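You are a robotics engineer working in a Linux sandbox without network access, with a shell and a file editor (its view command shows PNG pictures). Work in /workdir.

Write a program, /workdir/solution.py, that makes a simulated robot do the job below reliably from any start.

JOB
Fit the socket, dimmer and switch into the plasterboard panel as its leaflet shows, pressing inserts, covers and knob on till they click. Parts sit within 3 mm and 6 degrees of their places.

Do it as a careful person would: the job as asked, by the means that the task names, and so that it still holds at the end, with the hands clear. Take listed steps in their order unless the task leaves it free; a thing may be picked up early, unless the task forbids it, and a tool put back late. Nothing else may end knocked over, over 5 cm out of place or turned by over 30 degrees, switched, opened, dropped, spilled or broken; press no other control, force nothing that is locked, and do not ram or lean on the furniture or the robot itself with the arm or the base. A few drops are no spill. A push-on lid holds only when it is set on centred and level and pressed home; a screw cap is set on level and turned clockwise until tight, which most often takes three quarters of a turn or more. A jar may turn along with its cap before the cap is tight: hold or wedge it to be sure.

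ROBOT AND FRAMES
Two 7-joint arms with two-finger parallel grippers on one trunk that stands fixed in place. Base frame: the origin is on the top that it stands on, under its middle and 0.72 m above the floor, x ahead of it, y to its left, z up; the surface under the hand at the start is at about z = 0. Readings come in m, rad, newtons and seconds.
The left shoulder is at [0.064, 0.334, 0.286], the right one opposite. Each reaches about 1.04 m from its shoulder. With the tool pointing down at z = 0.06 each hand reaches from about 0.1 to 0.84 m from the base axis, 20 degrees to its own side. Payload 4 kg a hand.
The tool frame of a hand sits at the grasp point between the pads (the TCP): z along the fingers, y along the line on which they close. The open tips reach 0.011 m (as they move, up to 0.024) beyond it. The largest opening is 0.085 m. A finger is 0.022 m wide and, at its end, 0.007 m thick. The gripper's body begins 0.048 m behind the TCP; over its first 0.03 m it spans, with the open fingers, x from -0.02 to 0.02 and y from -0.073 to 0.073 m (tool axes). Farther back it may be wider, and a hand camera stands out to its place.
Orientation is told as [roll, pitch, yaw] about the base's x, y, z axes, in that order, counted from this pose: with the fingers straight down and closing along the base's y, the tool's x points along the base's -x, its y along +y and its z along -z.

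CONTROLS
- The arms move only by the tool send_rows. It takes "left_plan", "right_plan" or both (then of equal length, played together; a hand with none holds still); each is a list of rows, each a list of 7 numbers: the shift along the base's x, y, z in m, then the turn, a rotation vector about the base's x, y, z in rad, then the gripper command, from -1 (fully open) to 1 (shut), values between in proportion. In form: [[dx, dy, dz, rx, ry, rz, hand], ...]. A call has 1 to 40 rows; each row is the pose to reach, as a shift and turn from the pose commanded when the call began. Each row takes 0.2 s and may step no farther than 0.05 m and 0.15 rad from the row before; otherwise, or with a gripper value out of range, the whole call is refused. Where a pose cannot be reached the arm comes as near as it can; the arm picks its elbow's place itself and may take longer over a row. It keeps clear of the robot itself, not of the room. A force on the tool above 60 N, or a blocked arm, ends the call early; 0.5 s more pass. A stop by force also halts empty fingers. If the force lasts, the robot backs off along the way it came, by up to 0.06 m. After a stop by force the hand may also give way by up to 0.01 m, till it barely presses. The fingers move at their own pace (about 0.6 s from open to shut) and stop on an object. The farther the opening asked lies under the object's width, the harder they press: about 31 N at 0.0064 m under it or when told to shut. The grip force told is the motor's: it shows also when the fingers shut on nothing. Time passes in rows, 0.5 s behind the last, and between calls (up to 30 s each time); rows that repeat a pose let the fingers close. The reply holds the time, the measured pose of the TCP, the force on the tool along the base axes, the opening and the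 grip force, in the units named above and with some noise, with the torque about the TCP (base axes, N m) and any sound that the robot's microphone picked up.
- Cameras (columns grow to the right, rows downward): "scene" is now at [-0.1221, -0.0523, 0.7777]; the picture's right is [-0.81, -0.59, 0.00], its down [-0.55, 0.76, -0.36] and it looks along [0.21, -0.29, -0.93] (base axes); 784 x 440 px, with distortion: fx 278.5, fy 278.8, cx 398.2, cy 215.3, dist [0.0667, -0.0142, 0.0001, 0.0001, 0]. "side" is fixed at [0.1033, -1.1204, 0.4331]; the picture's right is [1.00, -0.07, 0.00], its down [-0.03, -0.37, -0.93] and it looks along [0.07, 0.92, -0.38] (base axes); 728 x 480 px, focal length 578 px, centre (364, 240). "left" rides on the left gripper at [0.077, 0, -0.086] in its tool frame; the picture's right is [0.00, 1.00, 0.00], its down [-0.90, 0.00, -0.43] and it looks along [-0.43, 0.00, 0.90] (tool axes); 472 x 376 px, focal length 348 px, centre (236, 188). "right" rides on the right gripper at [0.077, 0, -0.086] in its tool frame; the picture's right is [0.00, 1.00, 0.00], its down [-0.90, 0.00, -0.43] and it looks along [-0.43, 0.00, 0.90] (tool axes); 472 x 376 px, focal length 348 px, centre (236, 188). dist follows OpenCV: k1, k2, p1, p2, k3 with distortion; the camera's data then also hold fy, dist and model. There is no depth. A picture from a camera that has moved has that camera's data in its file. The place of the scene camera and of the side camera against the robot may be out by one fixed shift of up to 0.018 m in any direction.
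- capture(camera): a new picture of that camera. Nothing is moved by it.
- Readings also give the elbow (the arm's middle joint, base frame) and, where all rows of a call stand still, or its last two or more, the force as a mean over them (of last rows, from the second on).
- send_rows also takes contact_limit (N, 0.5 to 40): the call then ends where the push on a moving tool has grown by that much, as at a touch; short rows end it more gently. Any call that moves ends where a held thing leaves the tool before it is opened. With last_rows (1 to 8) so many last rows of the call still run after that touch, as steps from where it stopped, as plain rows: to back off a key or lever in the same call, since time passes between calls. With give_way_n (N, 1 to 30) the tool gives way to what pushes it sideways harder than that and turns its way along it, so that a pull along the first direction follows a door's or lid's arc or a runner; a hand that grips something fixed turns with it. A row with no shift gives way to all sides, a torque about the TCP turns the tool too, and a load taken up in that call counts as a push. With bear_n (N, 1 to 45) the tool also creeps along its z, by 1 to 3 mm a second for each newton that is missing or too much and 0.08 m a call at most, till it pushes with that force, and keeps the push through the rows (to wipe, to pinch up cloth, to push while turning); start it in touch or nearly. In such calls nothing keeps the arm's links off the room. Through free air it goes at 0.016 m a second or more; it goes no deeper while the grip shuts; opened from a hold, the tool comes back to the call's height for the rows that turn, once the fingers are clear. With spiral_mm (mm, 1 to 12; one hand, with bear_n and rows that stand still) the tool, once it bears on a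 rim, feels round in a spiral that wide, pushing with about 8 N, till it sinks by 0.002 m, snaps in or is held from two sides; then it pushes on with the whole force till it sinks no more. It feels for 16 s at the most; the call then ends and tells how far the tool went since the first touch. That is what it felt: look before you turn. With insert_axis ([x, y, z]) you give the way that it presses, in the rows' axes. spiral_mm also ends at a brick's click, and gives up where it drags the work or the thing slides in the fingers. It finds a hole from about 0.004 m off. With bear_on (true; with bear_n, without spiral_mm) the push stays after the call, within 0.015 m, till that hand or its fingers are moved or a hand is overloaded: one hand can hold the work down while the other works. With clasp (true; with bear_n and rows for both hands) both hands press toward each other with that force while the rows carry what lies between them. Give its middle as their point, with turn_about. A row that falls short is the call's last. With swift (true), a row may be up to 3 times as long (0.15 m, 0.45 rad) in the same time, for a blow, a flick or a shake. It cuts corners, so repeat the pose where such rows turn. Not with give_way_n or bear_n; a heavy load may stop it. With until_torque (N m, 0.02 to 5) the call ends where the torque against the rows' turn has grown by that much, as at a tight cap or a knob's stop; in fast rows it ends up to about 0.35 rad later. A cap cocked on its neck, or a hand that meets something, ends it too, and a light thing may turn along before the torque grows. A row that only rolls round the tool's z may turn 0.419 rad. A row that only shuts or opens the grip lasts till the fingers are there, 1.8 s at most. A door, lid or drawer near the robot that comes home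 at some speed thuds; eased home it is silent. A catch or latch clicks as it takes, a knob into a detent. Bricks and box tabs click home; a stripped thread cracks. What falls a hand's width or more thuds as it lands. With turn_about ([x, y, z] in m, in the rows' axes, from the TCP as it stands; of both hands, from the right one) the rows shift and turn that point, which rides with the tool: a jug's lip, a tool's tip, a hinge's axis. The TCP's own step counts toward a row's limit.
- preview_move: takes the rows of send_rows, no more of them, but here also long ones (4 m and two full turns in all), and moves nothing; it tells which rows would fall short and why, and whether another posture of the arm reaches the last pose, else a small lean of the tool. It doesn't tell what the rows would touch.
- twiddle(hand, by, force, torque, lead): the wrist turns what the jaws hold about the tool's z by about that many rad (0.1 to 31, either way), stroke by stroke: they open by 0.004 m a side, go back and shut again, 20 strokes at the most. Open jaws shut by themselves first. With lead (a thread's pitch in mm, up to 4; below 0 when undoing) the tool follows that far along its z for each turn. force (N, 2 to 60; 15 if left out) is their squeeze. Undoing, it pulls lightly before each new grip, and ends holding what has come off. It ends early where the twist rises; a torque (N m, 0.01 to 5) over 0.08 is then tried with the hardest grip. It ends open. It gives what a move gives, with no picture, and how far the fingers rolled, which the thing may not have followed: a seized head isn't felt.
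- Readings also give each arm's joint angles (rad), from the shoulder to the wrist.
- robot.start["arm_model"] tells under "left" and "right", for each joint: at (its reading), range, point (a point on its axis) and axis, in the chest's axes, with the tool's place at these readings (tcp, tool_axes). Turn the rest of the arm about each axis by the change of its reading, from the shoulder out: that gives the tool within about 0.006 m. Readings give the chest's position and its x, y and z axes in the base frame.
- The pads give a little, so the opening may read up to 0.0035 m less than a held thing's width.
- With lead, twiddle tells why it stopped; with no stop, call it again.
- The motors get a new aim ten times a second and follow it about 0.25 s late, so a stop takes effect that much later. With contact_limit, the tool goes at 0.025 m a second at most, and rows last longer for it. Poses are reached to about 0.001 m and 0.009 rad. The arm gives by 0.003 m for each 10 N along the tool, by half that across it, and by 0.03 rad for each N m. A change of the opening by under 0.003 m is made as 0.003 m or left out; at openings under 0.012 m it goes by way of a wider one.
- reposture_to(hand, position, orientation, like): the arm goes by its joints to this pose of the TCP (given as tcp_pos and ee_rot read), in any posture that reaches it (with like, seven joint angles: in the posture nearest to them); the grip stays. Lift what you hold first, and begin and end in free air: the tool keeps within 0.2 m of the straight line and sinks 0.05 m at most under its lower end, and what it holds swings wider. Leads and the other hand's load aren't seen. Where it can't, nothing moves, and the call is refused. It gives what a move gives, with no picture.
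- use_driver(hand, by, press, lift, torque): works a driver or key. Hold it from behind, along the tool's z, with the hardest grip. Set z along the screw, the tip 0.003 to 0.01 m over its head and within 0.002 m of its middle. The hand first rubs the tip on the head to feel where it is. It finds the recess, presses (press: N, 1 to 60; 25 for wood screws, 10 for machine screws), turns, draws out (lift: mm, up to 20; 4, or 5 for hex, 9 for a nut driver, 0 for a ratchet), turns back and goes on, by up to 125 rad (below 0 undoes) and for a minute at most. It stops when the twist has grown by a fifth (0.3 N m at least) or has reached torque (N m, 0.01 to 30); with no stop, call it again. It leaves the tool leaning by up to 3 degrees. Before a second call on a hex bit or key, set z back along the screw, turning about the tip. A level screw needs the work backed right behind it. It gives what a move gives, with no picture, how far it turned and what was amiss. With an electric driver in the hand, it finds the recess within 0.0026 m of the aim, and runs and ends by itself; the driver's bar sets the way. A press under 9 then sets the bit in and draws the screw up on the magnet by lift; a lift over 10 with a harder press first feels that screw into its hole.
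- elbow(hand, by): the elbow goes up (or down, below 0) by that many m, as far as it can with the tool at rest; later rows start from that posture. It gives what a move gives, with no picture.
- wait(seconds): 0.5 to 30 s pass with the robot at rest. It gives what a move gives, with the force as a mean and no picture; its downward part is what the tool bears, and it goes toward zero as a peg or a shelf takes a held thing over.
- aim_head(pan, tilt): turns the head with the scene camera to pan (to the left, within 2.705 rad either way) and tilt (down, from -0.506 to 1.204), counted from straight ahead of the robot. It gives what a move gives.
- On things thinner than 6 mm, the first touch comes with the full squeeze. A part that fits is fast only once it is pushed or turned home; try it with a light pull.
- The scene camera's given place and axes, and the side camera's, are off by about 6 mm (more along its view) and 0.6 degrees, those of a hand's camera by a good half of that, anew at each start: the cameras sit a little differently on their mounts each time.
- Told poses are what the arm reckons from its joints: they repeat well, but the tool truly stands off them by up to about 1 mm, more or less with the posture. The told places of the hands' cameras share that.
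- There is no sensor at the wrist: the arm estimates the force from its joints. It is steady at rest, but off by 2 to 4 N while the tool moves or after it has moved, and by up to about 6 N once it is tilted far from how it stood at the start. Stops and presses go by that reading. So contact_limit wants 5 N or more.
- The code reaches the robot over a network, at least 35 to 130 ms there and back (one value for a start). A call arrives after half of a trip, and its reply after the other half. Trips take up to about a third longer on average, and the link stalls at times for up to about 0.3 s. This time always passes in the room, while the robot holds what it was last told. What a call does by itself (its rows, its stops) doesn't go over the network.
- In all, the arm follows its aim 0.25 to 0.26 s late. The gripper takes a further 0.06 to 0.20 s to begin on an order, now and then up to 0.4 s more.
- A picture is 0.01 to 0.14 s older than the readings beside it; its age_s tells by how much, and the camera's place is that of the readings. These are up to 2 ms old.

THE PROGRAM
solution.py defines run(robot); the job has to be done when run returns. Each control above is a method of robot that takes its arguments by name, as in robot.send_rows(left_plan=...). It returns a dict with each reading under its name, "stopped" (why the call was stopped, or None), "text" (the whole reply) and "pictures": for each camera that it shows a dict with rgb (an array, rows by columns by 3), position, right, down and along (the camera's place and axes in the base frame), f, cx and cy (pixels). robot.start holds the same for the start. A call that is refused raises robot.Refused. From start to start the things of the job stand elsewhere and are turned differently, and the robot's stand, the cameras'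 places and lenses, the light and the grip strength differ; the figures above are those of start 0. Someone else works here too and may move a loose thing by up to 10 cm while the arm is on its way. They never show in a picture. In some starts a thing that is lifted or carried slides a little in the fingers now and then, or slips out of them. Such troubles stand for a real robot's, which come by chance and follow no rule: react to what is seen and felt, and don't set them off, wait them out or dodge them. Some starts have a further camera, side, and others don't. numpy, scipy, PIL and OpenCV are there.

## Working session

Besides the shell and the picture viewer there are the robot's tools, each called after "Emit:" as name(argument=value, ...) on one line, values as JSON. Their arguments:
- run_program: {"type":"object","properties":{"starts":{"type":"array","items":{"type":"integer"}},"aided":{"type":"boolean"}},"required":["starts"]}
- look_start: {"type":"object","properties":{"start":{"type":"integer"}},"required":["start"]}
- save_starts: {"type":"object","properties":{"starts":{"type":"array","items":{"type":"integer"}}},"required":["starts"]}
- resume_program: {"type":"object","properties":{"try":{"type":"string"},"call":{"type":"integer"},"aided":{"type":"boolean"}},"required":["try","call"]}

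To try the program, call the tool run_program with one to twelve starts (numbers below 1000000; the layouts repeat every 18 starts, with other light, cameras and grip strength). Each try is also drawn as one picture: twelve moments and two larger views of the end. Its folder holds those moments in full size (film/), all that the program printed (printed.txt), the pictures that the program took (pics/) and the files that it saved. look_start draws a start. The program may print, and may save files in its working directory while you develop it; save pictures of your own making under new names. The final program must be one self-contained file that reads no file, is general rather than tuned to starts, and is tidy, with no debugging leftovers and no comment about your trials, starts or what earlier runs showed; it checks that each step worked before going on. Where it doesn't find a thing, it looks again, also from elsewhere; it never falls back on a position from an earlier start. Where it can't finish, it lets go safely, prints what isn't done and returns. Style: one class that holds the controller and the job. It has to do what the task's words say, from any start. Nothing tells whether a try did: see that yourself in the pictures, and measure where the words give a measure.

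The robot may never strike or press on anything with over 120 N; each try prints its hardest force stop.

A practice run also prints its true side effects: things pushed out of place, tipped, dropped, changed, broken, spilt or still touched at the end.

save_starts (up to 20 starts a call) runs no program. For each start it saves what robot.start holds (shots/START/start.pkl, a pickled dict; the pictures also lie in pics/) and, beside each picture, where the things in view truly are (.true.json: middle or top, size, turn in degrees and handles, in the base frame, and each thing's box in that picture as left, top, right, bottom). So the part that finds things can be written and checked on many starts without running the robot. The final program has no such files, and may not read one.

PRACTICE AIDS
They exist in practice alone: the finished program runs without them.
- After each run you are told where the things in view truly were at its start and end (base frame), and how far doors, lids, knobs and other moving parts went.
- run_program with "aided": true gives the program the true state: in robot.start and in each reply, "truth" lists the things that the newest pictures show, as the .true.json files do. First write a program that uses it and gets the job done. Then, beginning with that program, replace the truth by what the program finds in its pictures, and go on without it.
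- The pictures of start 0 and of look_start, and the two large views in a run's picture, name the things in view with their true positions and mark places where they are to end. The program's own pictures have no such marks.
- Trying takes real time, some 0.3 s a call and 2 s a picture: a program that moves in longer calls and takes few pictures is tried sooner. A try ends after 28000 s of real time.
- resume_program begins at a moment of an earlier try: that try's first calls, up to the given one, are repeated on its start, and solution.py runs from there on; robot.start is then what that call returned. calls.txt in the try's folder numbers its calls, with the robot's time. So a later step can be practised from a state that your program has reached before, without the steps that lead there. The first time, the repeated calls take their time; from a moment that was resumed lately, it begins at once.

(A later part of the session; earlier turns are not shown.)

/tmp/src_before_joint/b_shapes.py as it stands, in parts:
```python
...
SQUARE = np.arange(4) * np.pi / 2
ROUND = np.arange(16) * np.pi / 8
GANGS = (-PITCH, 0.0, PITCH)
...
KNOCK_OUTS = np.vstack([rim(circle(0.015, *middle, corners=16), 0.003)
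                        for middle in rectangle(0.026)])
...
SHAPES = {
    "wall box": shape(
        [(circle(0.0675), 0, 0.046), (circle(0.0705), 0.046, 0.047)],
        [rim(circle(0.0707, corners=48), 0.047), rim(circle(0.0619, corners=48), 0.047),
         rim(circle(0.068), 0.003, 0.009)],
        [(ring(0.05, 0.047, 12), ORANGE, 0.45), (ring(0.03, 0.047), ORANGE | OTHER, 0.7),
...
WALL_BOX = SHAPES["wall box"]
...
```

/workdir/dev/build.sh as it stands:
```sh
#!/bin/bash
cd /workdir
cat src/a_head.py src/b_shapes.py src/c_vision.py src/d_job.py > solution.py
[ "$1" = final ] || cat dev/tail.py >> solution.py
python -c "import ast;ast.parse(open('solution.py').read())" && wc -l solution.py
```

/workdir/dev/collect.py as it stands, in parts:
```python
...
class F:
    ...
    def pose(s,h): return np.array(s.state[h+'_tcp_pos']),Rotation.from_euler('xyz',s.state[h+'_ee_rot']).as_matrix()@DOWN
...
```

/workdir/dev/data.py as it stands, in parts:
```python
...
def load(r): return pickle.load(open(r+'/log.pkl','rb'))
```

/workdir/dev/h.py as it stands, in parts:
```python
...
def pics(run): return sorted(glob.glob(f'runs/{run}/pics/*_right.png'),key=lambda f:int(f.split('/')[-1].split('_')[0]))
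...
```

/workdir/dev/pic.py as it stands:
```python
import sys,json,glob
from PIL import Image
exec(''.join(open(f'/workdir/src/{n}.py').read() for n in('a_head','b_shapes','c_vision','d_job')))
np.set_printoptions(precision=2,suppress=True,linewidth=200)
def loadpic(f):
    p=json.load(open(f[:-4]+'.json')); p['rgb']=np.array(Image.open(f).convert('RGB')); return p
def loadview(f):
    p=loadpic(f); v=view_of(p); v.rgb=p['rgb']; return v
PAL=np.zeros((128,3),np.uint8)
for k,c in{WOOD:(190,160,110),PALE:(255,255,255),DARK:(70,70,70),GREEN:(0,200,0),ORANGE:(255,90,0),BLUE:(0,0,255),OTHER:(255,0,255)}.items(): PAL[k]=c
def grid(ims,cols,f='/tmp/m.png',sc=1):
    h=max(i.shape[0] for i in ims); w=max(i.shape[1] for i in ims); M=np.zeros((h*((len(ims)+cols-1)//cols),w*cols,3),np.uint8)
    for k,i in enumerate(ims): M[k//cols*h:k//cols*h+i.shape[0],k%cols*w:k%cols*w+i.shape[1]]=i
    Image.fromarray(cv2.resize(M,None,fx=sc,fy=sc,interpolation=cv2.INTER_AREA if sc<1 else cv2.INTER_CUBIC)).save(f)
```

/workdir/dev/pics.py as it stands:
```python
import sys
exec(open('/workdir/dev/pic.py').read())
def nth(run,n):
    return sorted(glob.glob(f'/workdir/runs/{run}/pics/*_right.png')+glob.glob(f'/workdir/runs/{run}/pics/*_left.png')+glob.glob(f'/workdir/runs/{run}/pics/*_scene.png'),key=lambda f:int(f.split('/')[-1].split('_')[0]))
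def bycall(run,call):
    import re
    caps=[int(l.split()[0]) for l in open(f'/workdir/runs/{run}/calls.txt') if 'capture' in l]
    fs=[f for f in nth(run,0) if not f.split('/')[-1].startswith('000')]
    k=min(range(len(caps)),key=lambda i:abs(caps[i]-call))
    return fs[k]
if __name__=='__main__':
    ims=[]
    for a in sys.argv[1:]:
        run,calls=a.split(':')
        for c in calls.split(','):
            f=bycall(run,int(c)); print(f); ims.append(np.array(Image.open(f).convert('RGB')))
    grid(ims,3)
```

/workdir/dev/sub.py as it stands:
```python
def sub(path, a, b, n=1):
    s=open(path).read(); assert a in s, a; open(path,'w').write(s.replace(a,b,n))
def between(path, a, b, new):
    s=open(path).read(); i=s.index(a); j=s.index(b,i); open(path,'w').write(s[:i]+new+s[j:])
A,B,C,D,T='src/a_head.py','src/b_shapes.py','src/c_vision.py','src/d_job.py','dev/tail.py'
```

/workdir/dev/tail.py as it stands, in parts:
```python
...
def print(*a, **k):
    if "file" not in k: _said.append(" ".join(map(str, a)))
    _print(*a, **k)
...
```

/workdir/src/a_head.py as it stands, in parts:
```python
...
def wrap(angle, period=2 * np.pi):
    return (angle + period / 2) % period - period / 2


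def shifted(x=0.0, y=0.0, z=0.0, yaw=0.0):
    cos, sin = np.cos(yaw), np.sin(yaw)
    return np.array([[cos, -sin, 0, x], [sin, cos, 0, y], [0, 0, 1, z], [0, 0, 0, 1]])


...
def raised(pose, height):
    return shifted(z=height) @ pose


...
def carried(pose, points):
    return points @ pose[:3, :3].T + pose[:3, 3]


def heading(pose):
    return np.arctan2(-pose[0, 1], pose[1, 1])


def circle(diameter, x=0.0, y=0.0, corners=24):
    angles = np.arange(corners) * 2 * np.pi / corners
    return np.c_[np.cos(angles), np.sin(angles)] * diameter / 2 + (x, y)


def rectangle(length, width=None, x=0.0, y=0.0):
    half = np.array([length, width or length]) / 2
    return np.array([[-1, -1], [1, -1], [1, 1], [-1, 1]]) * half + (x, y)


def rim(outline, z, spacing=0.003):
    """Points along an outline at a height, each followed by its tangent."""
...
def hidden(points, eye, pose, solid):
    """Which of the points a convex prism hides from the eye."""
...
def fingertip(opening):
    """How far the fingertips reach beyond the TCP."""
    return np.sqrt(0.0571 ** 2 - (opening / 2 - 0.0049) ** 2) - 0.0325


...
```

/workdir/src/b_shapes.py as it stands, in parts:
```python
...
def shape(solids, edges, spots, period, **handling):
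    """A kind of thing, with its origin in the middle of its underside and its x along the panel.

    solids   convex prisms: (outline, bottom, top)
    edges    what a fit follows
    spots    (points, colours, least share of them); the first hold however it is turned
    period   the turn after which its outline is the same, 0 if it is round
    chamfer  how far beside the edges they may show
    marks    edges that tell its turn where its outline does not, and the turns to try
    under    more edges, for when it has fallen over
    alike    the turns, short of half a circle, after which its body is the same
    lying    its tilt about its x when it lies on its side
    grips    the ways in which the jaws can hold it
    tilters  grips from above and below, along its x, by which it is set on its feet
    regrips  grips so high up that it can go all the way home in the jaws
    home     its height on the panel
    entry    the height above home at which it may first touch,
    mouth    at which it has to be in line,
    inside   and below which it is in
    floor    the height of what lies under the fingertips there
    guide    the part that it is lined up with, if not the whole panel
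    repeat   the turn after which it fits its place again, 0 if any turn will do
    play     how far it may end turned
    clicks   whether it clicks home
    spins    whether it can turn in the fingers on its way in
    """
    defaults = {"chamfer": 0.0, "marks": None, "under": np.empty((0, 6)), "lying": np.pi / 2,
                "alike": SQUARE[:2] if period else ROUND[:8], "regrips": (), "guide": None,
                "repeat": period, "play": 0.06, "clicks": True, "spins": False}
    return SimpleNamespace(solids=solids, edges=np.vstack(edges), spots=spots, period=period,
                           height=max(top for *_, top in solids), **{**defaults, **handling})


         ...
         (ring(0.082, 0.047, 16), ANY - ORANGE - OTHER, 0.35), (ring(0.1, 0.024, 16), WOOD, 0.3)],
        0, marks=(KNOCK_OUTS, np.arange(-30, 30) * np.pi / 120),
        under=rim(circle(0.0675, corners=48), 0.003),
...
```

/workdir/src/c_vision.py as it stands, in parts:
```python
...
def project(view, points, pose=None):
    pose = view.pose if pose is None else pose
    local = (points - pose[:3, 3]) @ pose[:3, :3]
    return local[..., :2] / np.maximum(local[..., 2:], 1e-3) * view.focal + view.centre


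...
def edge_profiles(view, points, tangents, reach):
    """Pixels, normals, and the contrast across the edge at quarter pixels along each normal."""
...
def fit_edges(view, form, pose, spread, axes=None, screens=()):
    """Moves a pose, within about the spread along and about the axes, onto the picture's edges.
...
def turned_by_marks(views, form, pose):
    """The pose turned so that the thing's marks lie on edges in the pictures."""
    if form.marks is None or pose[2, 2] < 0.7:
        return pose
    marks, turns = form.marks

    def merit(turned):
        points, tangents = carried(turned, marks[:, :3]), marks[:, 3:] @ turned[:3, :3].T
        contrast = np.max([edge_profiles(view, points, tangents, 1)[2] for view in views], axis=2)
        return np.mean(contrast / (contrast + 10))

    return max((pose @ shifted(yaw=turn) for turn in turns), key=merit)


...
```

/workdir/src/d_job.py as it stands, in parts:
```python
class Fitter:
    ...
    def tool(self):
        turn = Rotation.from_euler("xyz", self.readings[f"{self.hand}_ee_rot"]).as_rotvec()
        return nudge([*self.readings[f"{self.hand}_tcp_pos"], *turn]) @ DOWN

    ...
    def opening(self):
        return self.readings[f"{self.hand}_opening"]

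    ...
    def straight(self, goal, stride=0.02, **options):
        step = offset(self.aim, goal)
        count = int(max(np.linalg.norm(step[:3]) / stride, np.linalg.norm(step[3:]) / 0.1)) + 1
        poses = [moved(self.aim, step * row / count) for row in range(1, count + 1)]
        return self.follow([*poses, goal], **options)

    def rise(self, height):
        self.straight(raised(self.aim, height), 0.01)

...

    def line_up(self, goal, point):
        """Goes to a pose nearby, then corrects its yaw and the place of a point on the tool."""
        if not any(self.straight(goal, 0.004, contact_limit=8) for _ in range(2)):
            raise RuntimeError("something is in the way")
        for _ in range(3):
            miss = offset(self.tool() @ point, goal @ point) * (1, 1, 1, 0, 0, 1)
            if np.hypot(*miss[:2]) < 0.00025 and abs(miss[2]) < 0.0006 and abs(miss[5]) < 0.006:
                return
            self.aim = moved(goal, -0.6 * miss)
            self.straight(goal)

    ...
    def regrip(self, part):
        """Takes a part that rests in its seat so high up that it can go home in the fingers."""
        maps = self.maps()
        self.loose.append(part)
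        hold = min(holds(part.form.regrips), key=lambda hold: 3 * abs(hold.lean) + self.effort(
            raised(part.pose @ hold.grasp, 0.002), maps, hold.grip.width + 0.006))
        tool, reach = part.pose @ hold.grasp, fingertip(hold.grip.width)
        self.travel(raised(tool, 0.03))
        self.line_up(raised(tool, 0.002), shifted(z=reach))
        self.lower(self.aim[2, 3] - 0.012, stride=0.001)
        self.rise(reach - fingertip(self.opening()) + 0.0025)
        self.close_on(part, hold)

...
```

View /tmp/m.png

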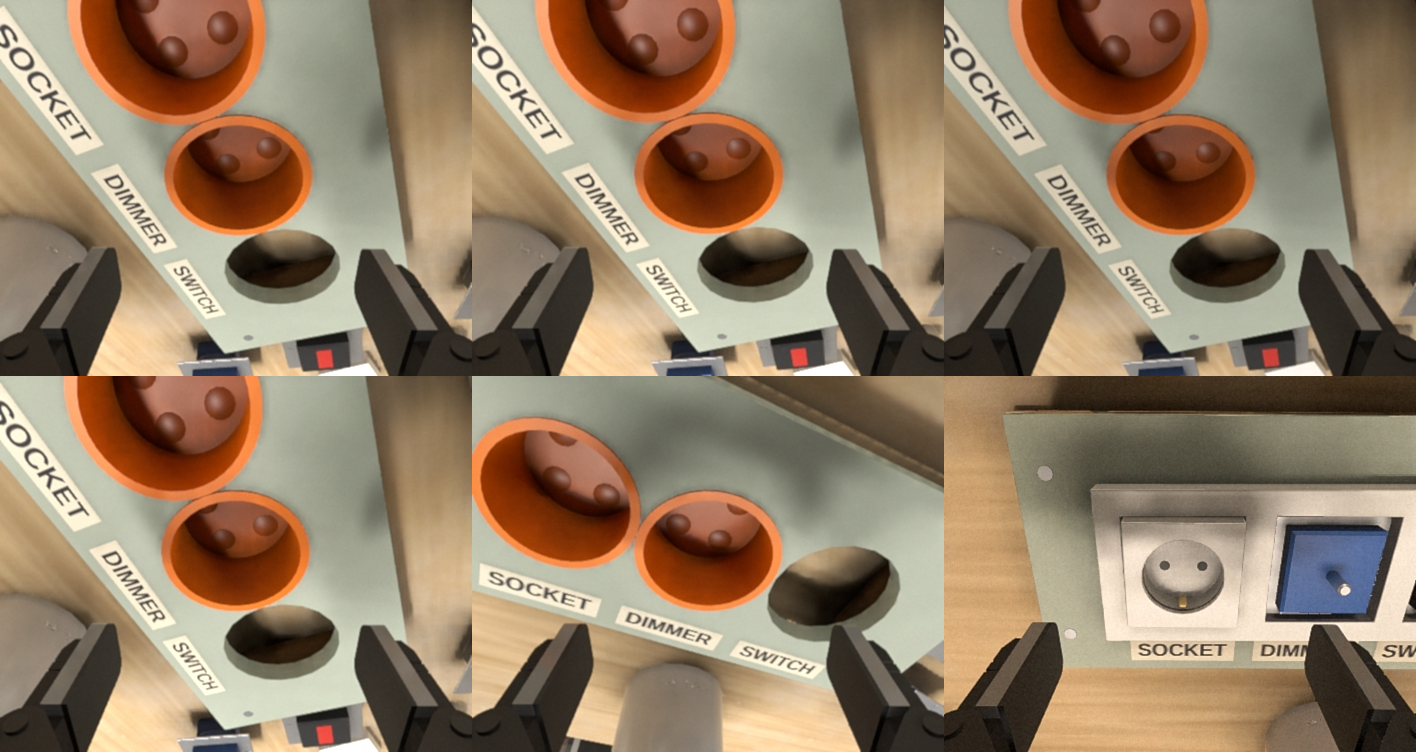

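```bash
cd /workdir; sed -n '/start (.socket cover/,/== (.socket cover/p' runs/056_start158/log.txt | cut -c1-170; echo; sed -n '/start (.socket cover/,/not home/p' runs/056_start157/log.txt | cut -c1-170 | head -24; echo; grep -B12 -A3 "w 0.0629 the held" runs/055_start152/log.txt | cut -c1-170; cat dev/boxturn.py
```

```text
== start ('socket cover', 0)
  plan socket cover [100.2 -26.3   0. ] 17.1 cost 1.16 turn 180 lean -0.35 final
  travel #268 [128.  -17.8  89.6] -162.9 [0.38, 1.11, 0.09, -0.81, -0.35, -0.0] j [ 0.7  0.6 -0.6  2.   0.1  0.8 -1. ]
  plan socket cover [ 99.5 -26.8  -0.2] 17.3 cost 0.86 turn 180 lean -0.35 final
  measure True [-0.1 -0.  -0.1] [ 0.  0. -2.] sup 0.97
  measure True [ 0.  -0.1 -0.1] [-1.  1.  0.] sup 0.91
  travel #281 [ 266.7 -209.6  117.5] 179.9 [0.34, 0.37, 0.12, -0.37, -0.35, -0.0] j [ 0.   0.4 -0.5  2.2  0.1  0.9 -0.5]
  held  [ 0.3 -0.4  0.6] [-0. 11.  2.] sup 0.87 top 0.12
  drift 1 [-0.2 -0.8 -0.1] [ 0. -0. -1.] sup 0.90 n 115
   #287 t=445 {'contact_limit': 7} z=90.8 tip=68.3 F [0.9, -0.4, 1.2] w 0.0548 the force on the tool changed by as much 
  lower_in True [0.4 0.3 4. ] [-2.  3. -2.]
  travel #290 [ 259.7 -210.4  119.2] 179.9 [0.23, 0.54, 0.14, -0.54, 0.0, -0.0] j [ 0.1  0.2 -0.4  2.4  0.2  0.5 -0.7]
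   #295 t=457 {'contact_limit': 7} z=86.6 tip=68.4 F [0.5, -1.1, 2.4] w 0.0624 the force on the tool changed by as much 
   #298 t=462 {'contact_limit': 22} z=89.6 tip=69.5 F [1.3, -1.1, 1.4] w 0.0548 the force on the tool changed by as much snap
  drift 8 [ 0.  -0.4 -0.1] [-0. -0. -1.] sup 0.85 n 323
  inspect [-1.1  0.1 -1.7] [ 1. 11. -4.] sup 0.88 n 91
== ('socket cover', 0) None t=466 #302

== start ('socket cover', 0)
  plan socket cover [188.7  74.5  -0. ] 10.7 cost 1.65 turn -90 lean 0.35 ('RELAY', '[160.6  24.6   0. ] 10.7')
  travel #301 [194.   45.9  89.5] -79.3 [0.31, 1.06, 0.09, 0.7, 0.35, 0.0] j [ 0.6  0.5 -0.6  2.3  0.4  0.2  0.2]
  plan socket cover [187.9  74.7  -0.1] 10.5 cost 1.19 turn -0 lean 0.00 final
  travel #304 [187.9  74.7  90.8] 10.5 [0.42, 1.26, 0.11, 2.06, 0.0, 0.0] j [ 0.7  0.8 -1.   1.9  0.8  0.9  1.3]
  plan socket cover [188.1  74.4  -0.1] 10.4 cost 0.89 turn -0 lean 0.00 final
  measure True [ 0.3  0.1 -0.1] [ 0. -0. -2.] sup 0.92
  measure True [ 0.  -0.1 -0.2] [0. 0. 0.] sup 0.86
  travel #316 [ 259.5 -208.7  114.9] -0.0 [0.23, 0.55, 0.14, 2.59, 0.0, 0.0] j [-0.4  0.5 -1.3  2.4  0.8  0.7  1.7]
  held  [ 1.2 -0.1 -0.2] [-0. -7.  2.] sup 0.84 top 0.11
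  travel #318 [169.5 -52.8 114.9] -0.0 [0.3, 1.19, 0.14, 1.95, 0.0, 0.0] j [ 0.4  0.5 -1.1  2.2  0.7  0.8  1.2]
  held  [ 0.2 -0.1  0.1] [ 1.  1. -2.] sup 0.82 top 0.11
  held SLID [ 0.3 -0.1  0.1] [5. 0. 0.] sup 0.84 top 0.11
  held  [-0.  0.  0.] [0. 0. 0.] sup 0.82 top 0.11
  travel #320 [ 259.2 -208.5  114.9] -0.1 [0.23, 0.55, 0.14, 2.59, -0.0, -0.0] j [-0.4  0.5 -1.2  2.4  0.8  0.7  1.7]
  drift 1 [ 0.7 -0.1 -0.1] [ 0.  0. -1.] sup 1.00 n 98
   #326 t=553 {'contact_limit': 7} z=95.5 tip=75.5 F [0.1, -1.0, 1.7] w 0.0549 the force on the tool changed by as much 
  WIGGLE sank 2.0 [-1.7, -0.4, 4.0]
   #328 t=559 {'contact_limit': 7} z=88.4 tip=68.4 F [-1.1, -0.1, 1.0] w 0.0549 the force on the tool changed by as much 
  lower_in True [-0.5  0.2  3.6] [ 3.  0. -7.]
  travel #331 [ 260.2 -208.8  119.1] 179.9 [0.23, 0.54, 0.14, -0.55, -0.0, -0.0] j [ 0.2  0.2 -0.4  2.4  0.1  0.5 -0.7]
   #333 t=574 {'contact_limit': 7} z=88.2 tip=68.2 F [-0.7, -1.6, 7.6] w 0.0549 the force on the tool changed by as much 
   #334 t=575 {} z=88.5 tip=70.4 F [0.8, 0.1, 0.0] w 0.0629 the held thing left the tool; the comman 
   #336 t=578 {'contact_limit': 22} z=88.5 tip=68.5 F [0.0, 1.2, 1.3] w 0.0549 the force on the tool changed by as much 

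  travel #503 [469.7 -90.1 115.7] 179.9 [0.49, 0.51, 0.14, -0.51, -0.07, -0.0] j [ 0.3  0.7 -0.3  1.6  0.2  1.  -0.7]
  held  [ 0.6 -0.2 -1.5] [ -1. -30.  -0.] sup 0.86 top 0.12
  held SLID [ 0.1 -0.2 -2. ] [ -6. -26.   3.] sup 0.88 top 0.12
  held  [-0. -0. -0.] [-0.  0.  0.] sup 0.87 top 0.12
  travel #505 [ 262.5 -210.   117.6] 179.7 [0.26, 0.47, 0.14, -0.47, -0.1, -0.01] j [ 0.2  0.3 -0.4  2.4  0.1  0.6 -0.6]
  drift 1 [-0.1  0.1 -0. ] [-0.  0. -1.] sup 0.94 n 104
   #511 t=978 {'contact_limit': 7} z=98.3 tip=77.4 F [0.9, 0.9, 3.4] w 0.0551 the force on the tool changed by as much 
  WIGGLE sank 2.6 [0.4, 0.0, 0.7]
   #513 t=985 {'contact_limit': 7} z=89.1 tip=68.2 F [0.8, 1.7, 1.7] w 0.0551 the force on the tool changed by as much 
  lower_in True [ 0.4 -0.   1.5] [-2. -0. -7.]
  travel #516 [ 260.3 -210.   119.2] 179.9 [0.23, 0.54, 0.14, -0.54, -0.0, 0.0] j [ 0.2  0.2 -0.3  2.4  0.1  0.5 -0.7]
   #521 t=996 {'contact_limit': 7} z=88.0 tip=68.1 F [1.0, 1.8, 2.6] w 0.0551 the force on the tool changed by as much 
   #522 t=997 {} z=88.1 tip=70.0 F [0.7, 2.2, 1.0] w 0.0629 the held thing left the tool; the comman 
   #524 t=1001 {'contact_limit': 22} z=88.2 tip=68.2 F [2.1, 1.7, 1.9] w 0.0548 the force on the tool changed by as much 
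   #525 t=1003 {'contact_limit': 30} z=88.1 tip=68.1 F [0.4, 0.6, 1.6] w 0.0548 the force on the tool changed by as much 
   #526 t=1006 {'contact_limit': 38} z=88.1 tip=68.1 F [0.7, 1.4, 2.2] w 0.0548 the force on the tool changed by as much 
import sys,re
exec(open('/workdir/dev/h.py').read())
exec(open('/workdir/dev/pics.py').read().split("if __name__")[0])
form=SHAPES['wall box']; form.marks=(KNOCK_OUTS,np.arange(-45,45)*np.pi/180)
for run in sys.argv[1:]:
    st=pickle.load(open(f'runs/{run}/state.pkl','rb'))
    lines=open(f'runs/{run}/log.txt').read().split('\n'); out=[]
    for i,l in enumerate(lines):
        if l.startswith("== start ('wall box'"): g=int(l[-2])
        if l.startswith("== start ('socket"): break
        if 'plan wall' in l: turn=re.search(r'turn (\S+)',l)[1]
        if l.startswith('  held'): c=int(re.search(r'#(\d+)',lines[i-1])[1])+1
        if l.startswith("== ('wall box'"):
            e=int(l.split('#')[1]); r=[]
            for call,z in((c,0.064),(e,0)):
                v=loadview(bycall(run,call)); v.pose=v.told@st['mount']
                p=st['panel']@shifted(GANGS[g],0,form.home+z)
                f=fit_edges(v,form,p,(0.002,0.002,0.002,0.01,0.01,1e-4))
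                r.append(round(np.degrees(heading(turned_by_marks(v,form,f.pose)))))
            out.append((g,turn,*r))
    print(run,out)
```

```bash
cd /workdir; cat > solution.py <<'E'
def run(robot):
    w = robot.start["right_opening"]
    print(robot.start["text"][-900:] if "text" in robot.start else w)
    for extra in (0.0075, 0.0075, 0.008, 0.0075, 0.011):
        g = 1 - 2 * (w + extra) / 0.085
        r = robot.send_rows(right_plan=[[0, 0, 0, 0, 0, 0, g]] * 2)
        print(extra, r["time"], r["right_opening"], r["right_finger_force"], r["right_ft_force"], r["stopped"], r["text"][:300].replace("\n", " | "))
E
```

```text
(no output)
```

Emit:
resume_program(try="056_start157", call=328)

```text
start 157: the program ran to its end; ended at 564 s after 5 calls; force stops 0; side effects: none; picture: runs/057_start157/film.png
truly, at the start (base frame, m): wall box middle [0.174, -0.035, 0.024], turned -103.0 degrees; wall box middle [0.329, -0.036, 0.024], turned -92.0 degrees; wall box middle [0.452, -0.008, 0.024], turned -72.0 degrees; triple frame middle [0.375, -0.276, 0.006], turned -89.0 degrees; socket insert middle [0.407, -0.552, 0.02], turned -96.0 degrees; dimmer insert middle [0.151, -0.443, 0.028], turned -70.0 degrees; switch insert middle [0.258, -0.514, 0.02], turned -102.0 degrees; socket cover middle [0.189, 0.074, 0.007], turned -80.0 degrees; dimmer cover middle [0.143, -0.633, 0.007], turned -65.0 degrees; switch rocker middle [0.356, 0.069, 0.007], turned -61.0 degrees; dimmer knob middle [0.342, -0.63, 0.008], turned -82.0 degrees; panel leaflet middle [0.6, -0.317, 0.133], turned -95.0 degrees; worn stator middle [0.34, 0.155, 0.05], turned -90.0 degrees; wing nut middle [0.43, 0.17, 0.012], turned -120.0 degrees; new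 stator middle [0.24, 0.16, 0.05], turned -90.0 degrees
truly, at the end (base frame, m): wall box middle [0.26, -0.351, 0.034], turned -90.0 degrees; wall box middle [0.26, -0.279, 0.034], turned -90.0 degrees; wall box middle [0.26, -0.209, 0.034], turned -92.0 degrees; triple frame middle [0.26, -0.28, 0.062], turned -90.0 degrees; socket insert middle [0.26, -0.209, 0.05], turned -91.0 degrees; dimmer insert middle [0.26, -0.28, 0.057], turned -90.0 degrees; switch insert middle [0.26, -0.351, 0.05], turned -90.0 degrees; socket cover middle [0.26, -0.209, 0.068], turned -90.0 degrees; dimmer cover middle [0.143, -0.633, 0.007], turned -65.0 degrees; switch rocker middle [0.356, 0.069, 0.007], turned -61.0 degrees; dimmer knob middle [0.342, -0.63, 0.008], turned -82.0 degrees; scrap tray middle [0.275, 0.545, 0.018], turned -90.0 degrees; panel leaflet middle [0.6, -0.317, 0.133], turned -95.0 degrees; outlet flange middle [0.405, 0.375, 0.027], turned -87.0 degrees; new stator middle [0.24, 0.16, 0.05], turned -90.0 degrees; worn stator middle [0.34, 0.155, 0.05], turned -90.0 degrees
 [0.1059, 0.325, 0.7039]
right_tcp_pos: [0.2593, -0.2087, 0.0886]
right_ee_rot: [-0.002, 0.0, -0.009]
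right_ft_force: [-1.1, -0.1, 1.0]
right_moment: [-0.12, -0.12, 0.15]
right_opening: 0.0549
right_finger_force: 37.7
right_joint angles: [-0.272, 0.536, -1.094, 2.454, 0.894, 0.623, 1.585]
right_elbow: [0.2599, -0.395, 0.6509]
right joints allow a turn about the tool's z of: [6.283, -2.269]
chest position: [0.0, 0.0001, 0.2858]
chest axes: [[1.0, 0.0, 0.0], [0.0, 1.0, 0.0], [0.0, 0.0, 1.0]]
head pan, tilt: [-0.752, 1.03]
stopped in row 4 (right hand): the force on the tool changed by as much as was asked; the commanded pose now lies on the row's line, as far along as the tool got
0.0075 560.6 0.0632 0.0 [-1.0, 0.0, 0.2] None time: 560.6 | left_tcp_pos: [0.3406, 0.5221, 0.3265] | left_ee_rot: [0.002, -0.002, -2.543] | left_ft_force: [0.7, -1.5, 0.4] | left_mean force: [0.74, -1.45, 0.4] | left_moment: [0.35, 0.24, 0.15] | left_opening: 0.0853 | left_finger_force: 0.1 | left_joint angles: [0.291, 0.094, 0.997, 1.737, -0.082, 1.354, 0.122
0.0075 561.6 0.0632 0.2 [-0.9, 0.0, 0.3] None time: 561.6 | left_tcp_pos: [0.3406, 0.5221, 0.3265] | left_ee_rot: [0.002, -0.002, -2.543] | left_ft_force: [0.7, -1.4, 0.5] | left_mean force: [0.73, -1.45, 0.41] | left_moment: [0.35, 0.24, 0.15] | left_opening: 0.0853 | left_finger_force: 0.1 | left_joint angles: [0.291, 0.094, 0.997, 1.737, -0.082, 1.354, 0.12
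0.008 562.5 0.0632 0.1 [-0.8, 0.0, 0.3] None time: 562.5 | left_tcp_pos: [0.3406, 0.5221, 0.3265] | left_ee_rot: [0.002, -0.002, -2.543] | left_ft_force: [0.8, -1.4, 0.4] | left_mean force: [0.75, -1.43, 0.42] | left_moment: [0.34, 0.25, 0.16] | left_opening: 0.0853 | left_finger_force: 0.1 | left_joint angles: [0.291, 0.094, 0.997, 1.737, -0.082, 1.354, 0.12
0.0075 563.5 0.0632 0.1 [-1.0, 0.0, 0.5] None time: 563.5 | left_tcp_pos: [0.3406, 0.5221, 0.3265] | left_ee_rot: [0.002, -0.002, -2.543] | left_ft_force: [0.7, -1.4, 0.4] | left_mean force: [0.74, -1.41, 0.42] | left_moment: [0.34, 0.24, 0.16] | left_opening: 0.0853 | left_finger_force: 0.1 | left_joint angles: [0.291, 0.094, 0.997, 1.737, -0.082, 1.354, 0.12
0.011 564.5 0.066 0.0 [-1.0, 0.0, 0.6] None time: 564.5 | left_tcp_pos: [0.3406, 0.5221, 0.3265] | left_ee_rot: [0.002, -0.002, -2.543] | left_ft_force: [0.7, -1.4, 0.4] | left_mean force: [0.73, -1.39, 0.42] | left_moment: [0.34, 0.24, 0.16] | left_opening: 0.0853 | left_finger_force: 0.2 | left_joint angles: [0.291, 0.094, 0.997, 1.737, -0.082, 1.354, 0.12
```

```bash
cd /workdir; python - <<'E'
exec(open('dev/sub.py').read())
sub(D,'''    def line_up(self, goal, point):
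        """Goes to a pose nearby, then corrects its yaw and the place of a point on the tool."""
        if not any(self.straight(goal, 0.004, contact_limit=8) for _ in range(2)):
            raise RuntimeError("something is in the way")
''','''    def arrive(self, goal, stride, **options):
        """Goes straight to a pose, with a second try if the first is cut short."""
        if not any(self.straight(goal, stride, **options) for _ in range(2)):
            raise RuntimeError("something is in the way")

    def line_up(self, goal, point):
        """Goes to a pose nearby, then corrects its yaw and the place of a point on the tool."""
        self.arrive(goal, 0.004, contact_limit=8)
''')
sub(D,"self.rise(reach - fingertip(self.opening()) + 0.0025)","self.arrive(raised(self.aim, reach - fingertip(self.opening()) + 0.0025), 0.01)")
E
cat > /tmp/b1.py <<'E'
exec(open('/workdir/dev/h.py').read())
exec(open('/workdir/dev/pics.py').read().split("if __name__")[0].split("\n",2)[2])
form=WALL_BOX; ims=[]
for run,call,g,turn in (('056_start163',110,1,0),('056_start163',115,1,0),('056_start163',115,0,2),('056_start163',110,0,2)):
    st=pickle.load(open(f'runs/{run}/state.pkl','rb'))
    v=loadview(bycall(run,call)); v.pose=v.told@st['mount']
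    p=st['panel']@shifted(GANGS[g],0,form.home,np.radians(turn))
    f=fit_edges(v,form,p,(0.002,0.002,0.002,0.01,0.01,1e-4)); S=4; r=90
    c=np.clip(project(v,carried(f.pose,np.array([0,0,0.047]))).astype(int),r,[472-r,376-r]); o=c-r
    im=cv2.resize(v.rgb[o[1]:o[1]+2*r,o[0]:o[0]+2*r],None,fx=S,fy=S,interpolation=cv2.INTER_CUBIC)
    for q in project(v,carried(f.pose,KNOCK_OUTS[:,:3])): cv2.circle(im,tuple(np.int32((q-o+0.5)*S)),2,(0,255,0),-1)
    ims.append(im)
grid(ims,2)
E
python /tmp/b1.py
```

```text
(no output)
```

View /tmp/m.png

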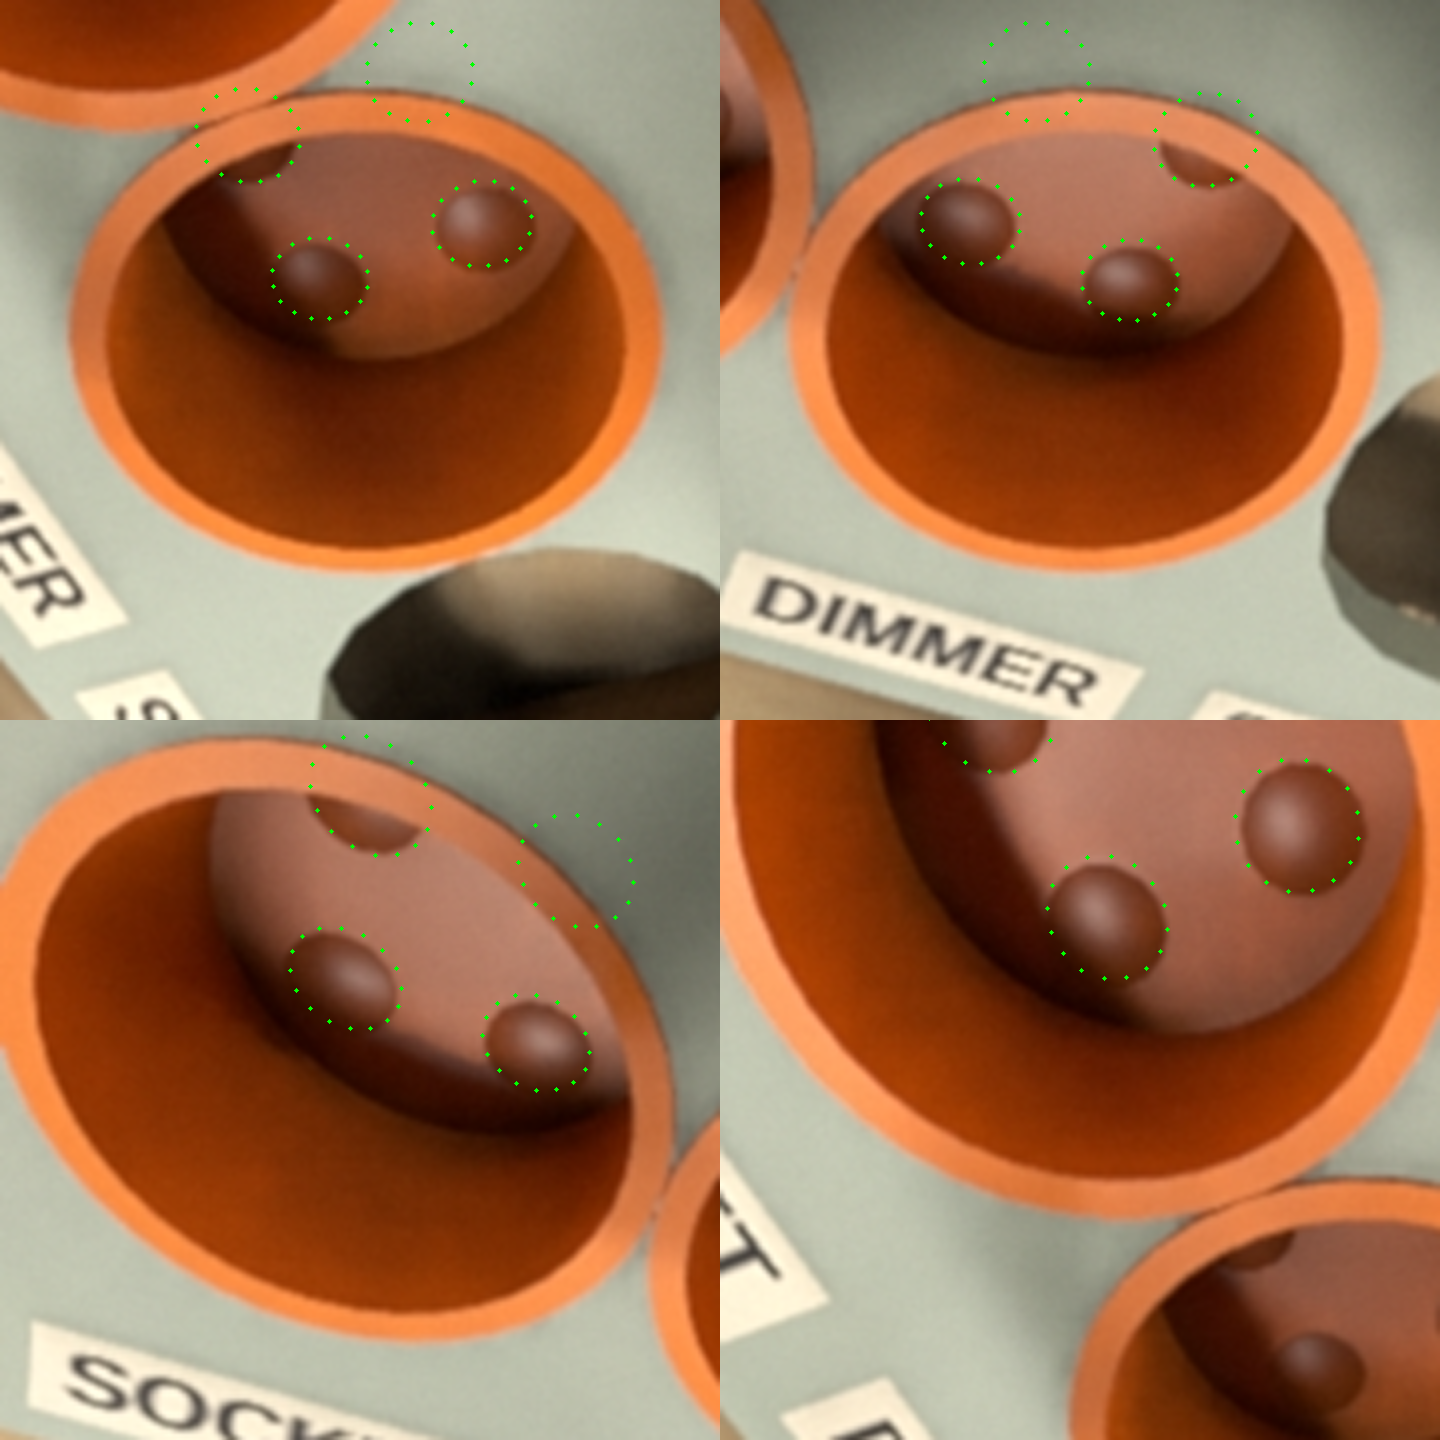

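```bash
cd /workdir; cat > /tmp/b2.py <<'E'
import re
exec(open('/workdir/dev/h.py').read())
exec(open('/workdir/dev/pics.py').read().split("if __name__")[0].split("\n",2)[2])
form=WALL_BOX
truth={155:(-90,-89,-92),156:(-89,-92,-91),157:(-92,-90,-90),158:(-92,-94,-90),159:(-92,-91,-92),160:(-92,-89,-89),161:(-179,-182,-179),162:(-90,-91,-92),163:(-88,-90,-88),164:(-90,None,-90),165:(-91,-88,-89),166:(-91,-87,-91)}
def est(v,pose,marks,win,base,reach=1):
    turns=np.arange(-30,30)*np.pi/120
    def merit(t):
        turned=pose@shifted(yaw=t)
        points, tangents = carried(turned, marks[:, :3]), marks[:, 3:] @ turned[:3, :3].T
        c=edge_profiles(v, points, tangents, reach)[2].max(axis=1); c=c/(c+10)
        if win is None: return c.mean()
        m=hidden(points,v.pose[:3,3],pose,(circle(win),0.046,0.048))
        return (c[m]-base).sum() if base else c[m].mean()
    return np.degrees(heading(pose@shifted(yaw=max(turns,key=merit))))
def KO(d,z,s=0.026): return np.vstack([rim(circle(d,*m,corners=16),z) for m in rectangle(s)])
variants={'old':(KO(.015,.003),None,0),'win':(KO(.015,.003),0.056,0),'winb':(KO(.015,.003),0.056,0.3),'w14':(KO(.014,.003),0.056,0),'w14b':(KO(.014,.003),0.056,0.3),'w14z':(KO(.014,.0022),0.056,0),'w14zb':(KO(.014,.0022),0.056,0.3),'w14zz':(KO(.014,.004),0.056,0.3)}
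res={k:[] for k in variants}
for s,tr in truth.items():
    run=f'056_start{s}'; st=pickle.load(open(f'runs/{run}/state.pkl','rb'))
    items=[(int(m[1]),int(m[2])) for m in re.finditer(r"== \('wall box', (\d)\) None t=\d+ #(\d+)",open(f'runs/{run}/log.txt').read())]
    if s==163: items.append((1,110))
    for g,call in items:
        if tr[g] is None: continue
        v=loadview(bycall(run,call)); v.pose=v.told@st['mount']
        f=fit_edges(v,form,st['panel']@shifted(GANGS[g],0,form.home),(0.0015,0.0015,0.002,0.02,0.02,1e-4))
        for k,a in variants.items(): res[k].append(wrap(est(v,f.pose,*a)-tr[g],90))
for k,r in res.items(): print(k,'rms %.2f max %.1f'%(np.sqrt(np.mean(np.square(r))),np.abs(r).max()),np.round(r).astype(int))
E
python /tmp/b2.py
```

```text
old rms 1.55 max 7.7 [ 0  0  0  1  1  0  0  1 -2 -1  1  0  0 -1  0  0  0 -1  0  0  0  0  0  1  0 -1  0  8  0 -1  3 -2 -1  1  0 -1]
win rms 0.84 max 2.6 [ 0  0  0  1  1  1  0  1 -2 -1  1  0  0 -1  0  0  0  0 -1  0  0  0  0  1  1  0  0  0  2  0  3  0 -1  1  0  1]
winb rms 1.06 max 2.6 [-2  0  2  1  1  1  0  0 -2 -1  1  1  0 -1  0  0  0  0 -1  0  0  0  0  1  1  0  0  0  2  0  3 -2 -1  2  0  1]
w14 rms 1.10 max 3.0 [ 0  0  0 -1  1  0  0  3  0  0  2  1 -1  1  0 -1 -1  0  2  0  2  0  0  1  0  0  0  2  0  0  1  0  1  1  0  2]
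w14b rms 1.21 max 3.0 [-2 -1  0 -1  1  1  0  3  0  0  2  1 -1  1  0 -1 -1  0  2  0  2 -1  0  1  0  0  0  2 -1  0  3  0  1  1  0  1]
w14z rms 1.21 max 3.2 [ 0  0  0  1  1  0  0  3  0 -1  1  0 -1  1  0 -1 -1  0  2  0  2 -1  0 -1  0  0  0  3  0  2  1 -2 -1  1  0  2]
w14zb rms 1.34 max 4.5 [ 0  0  0 -1  1  0  0  4  0  0  1  1 -1  1  0 -1 -1  0  2  0  2 -1  0 -1  0  0  0  3  0  2  0 -2 -1  1  0  2]
w14zz rms 1.06 max 2.6 [ 0  0  2  1  1  3  0  1 -2 -1  1  0  0 -1  0  0 -1  0 -1  0  0  0  0  1  1  2  0 -1  0  0  3 -2  1  1  0  1]
```

```bash
cd /workdir; python - <<'E'
exec(open('dev/sub.py').read())
sub(C,'''    marks, turns = form.marks

    def merit(turned):
        points, tangents = carried(turned, marks[:, :3]), marks[:, 3:] @ turned[:3, :3].T
        contrast = np.max([edge_profiles(view, points, tangents, 1)[2] for view in views], axis=2)
        return np.mean(contrast / (contrast + 10))
''','''    marks, turns = form.marks
    window = circle(form.window), form.height - 0.001, form.height + 0.005

    def merit(turned):
        points, tangents = carried(turned, marks[:, :3]), marks[:, 3:] @ turned[:3, :3].T
        shown = np.array([hidden(points, view.pose[:3, 3], pose, window) for view in views])
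        contrast = np.max([edge_profiles(view, points, tangents, 1)[2] for view in views], axis=2)
        return np.sum(shown * contrast / (contrast + 10)) / max(shown.sum(), 1)
''')
sub(B,'''    under    more edges,''','''    window   the diameter of the opening in its top through which the marks show
    under    more edges,''')
sub(B,'''    defaults = {"chamfer": 0.0, "marks": None, "under": np.empty((0, 6)), "lying": np.pi / 2,
                "alike": SQUARE[:2] if period else ROUND[:8], "regrips": (), "guide": None,
                "repeat": period, "play": 0.06, "clicks": True, "spins": False}''','''    defaults = {"chamfer": 0.0, "marks": None, "window": 0.1, "under": np.empty((0, 6)),
                "alike": SQUARE[:2] if period else ROUND[:8], "lying": np.pi / 2, "regrips": (),
                "guide": None, "repeat": period, "play": 0.06, "clicks": True, "spins": False}''')
sub(B,"0, marks=(KNOCK_OUTS, np.arange(-30, 30) * np.pi / 120),","0, marks=(KNOCK_OUTS, np.arange(-30, 30) * np.pi / 120), window=0.056,")
E
cat >> /tmp/b2.py <<'E'
r=[]
for s,tr in truth.items():
    run=f'056_start{s}'; st=pickle.load(open(f'runs/{run}/state.pkl','rb'))
    for m in re.finditer(r"== \('(wall box|socket insert|switch insert|switch rocker)', (\d)\) None t=\d+ #(\d+)",open(f'runs/{run}/log.txt').read()):
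        form=SHAPES[m[1]]; g=int(m[2]); v=loadview(bycall(run,int(m[3]))); v.pose=v.told@st['mount']
        f=fit_edges(v,form,st['panel']@shifted(GANGS[g],0,form.home),(0.0015,0.0015,0.002,0.02,0.02,1e-4))
        a=np.degrees(heading(turned_by_marks([v],form,f.pose@shifted(yaw=np.pi/2))))
        r.append(round(wrap(a-(tr[g] or -90),90) if form is WALL_BOX else wrap(a-np.degrees(heading(st['panel'])),180)))
print(r)
E
python /tmp/b2.py | tail -1; cat dev/drops2.py
```

```text
[0, 0, 0, 0, 0, 0, 1, 1, 1, 0, 0, 0, 0, 1, -2, 0, 0, 0, -1, 1, 0, 0, 0, 0, 0, -1, 0, 0, 0, 0, 0, 0, 0, 0, 0, 0, -1, 0, 0, 0, 0, 0, 0, 0, 1, 0, 0, 0, 1, 0, 0, 0, 0, 0, 2, 0, 0, 0, 0, 0, 3, 0, -1, 0, 0, 0, 1, 0, 1, 0, 0, 0]

_sight = Fitter.sight
_dropped = set()
def _drop(s, seat):
    n = len(s.fitted)
    if n in _dropped or n not in DROPS:
        return _sight(s, seat)
    _dropped.add(n)
    rng = np.random.default_rng(int(abs(s.panel[0, 3]) * 1e5) + n + SEED)
    for _ in range(30):
        r, a = rng.uniform(*RADII), rng.uniform(0, 7)
        pose = shifted(r * np.cos(a), r * np.sin(a)) @ raised(seat @ shifted(yaw=rng.uniform(-.5, .5)), s.held.form.entry + 0.02) @ np.linalg.inv(s.held.pose)
        if s.on_panel(pose[:3, 3]) and s.effort(pose, s.maps(), 0.085) < 1 and s.feasible([pose]): break
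    s.travel(pose)
    L("  DROP", _name(s.held.form), _mm(s.tool() @ s.held.pose), "off", (np.linalg.inv(seat) @ s.tool() @ s.held.pose)[:3, 3] * 1000)
    s.held, s.lost, s.unchecked = None, s.aim, s.open_boxes()
    s.set_gap(FULL_OPENING)
    raise RuntimeError("dropped on purpose")
Fitter.sight = _drop
_search = Fitter.search
def _budget(s, *a):
    if _n[0] > 1200: raise LookupError("budget of this test is used up")
    return _search(s, *a)
Fitter.search = _budget
```

```bash
cd /workdir; dev/build.sh; echo 'DROPS, RADII, SEED = (3,4,5), (0.003,0.05), 5' >> solution.py; cat dev/drops2.py >> solution.py
```

```text
1795 solution.py
```

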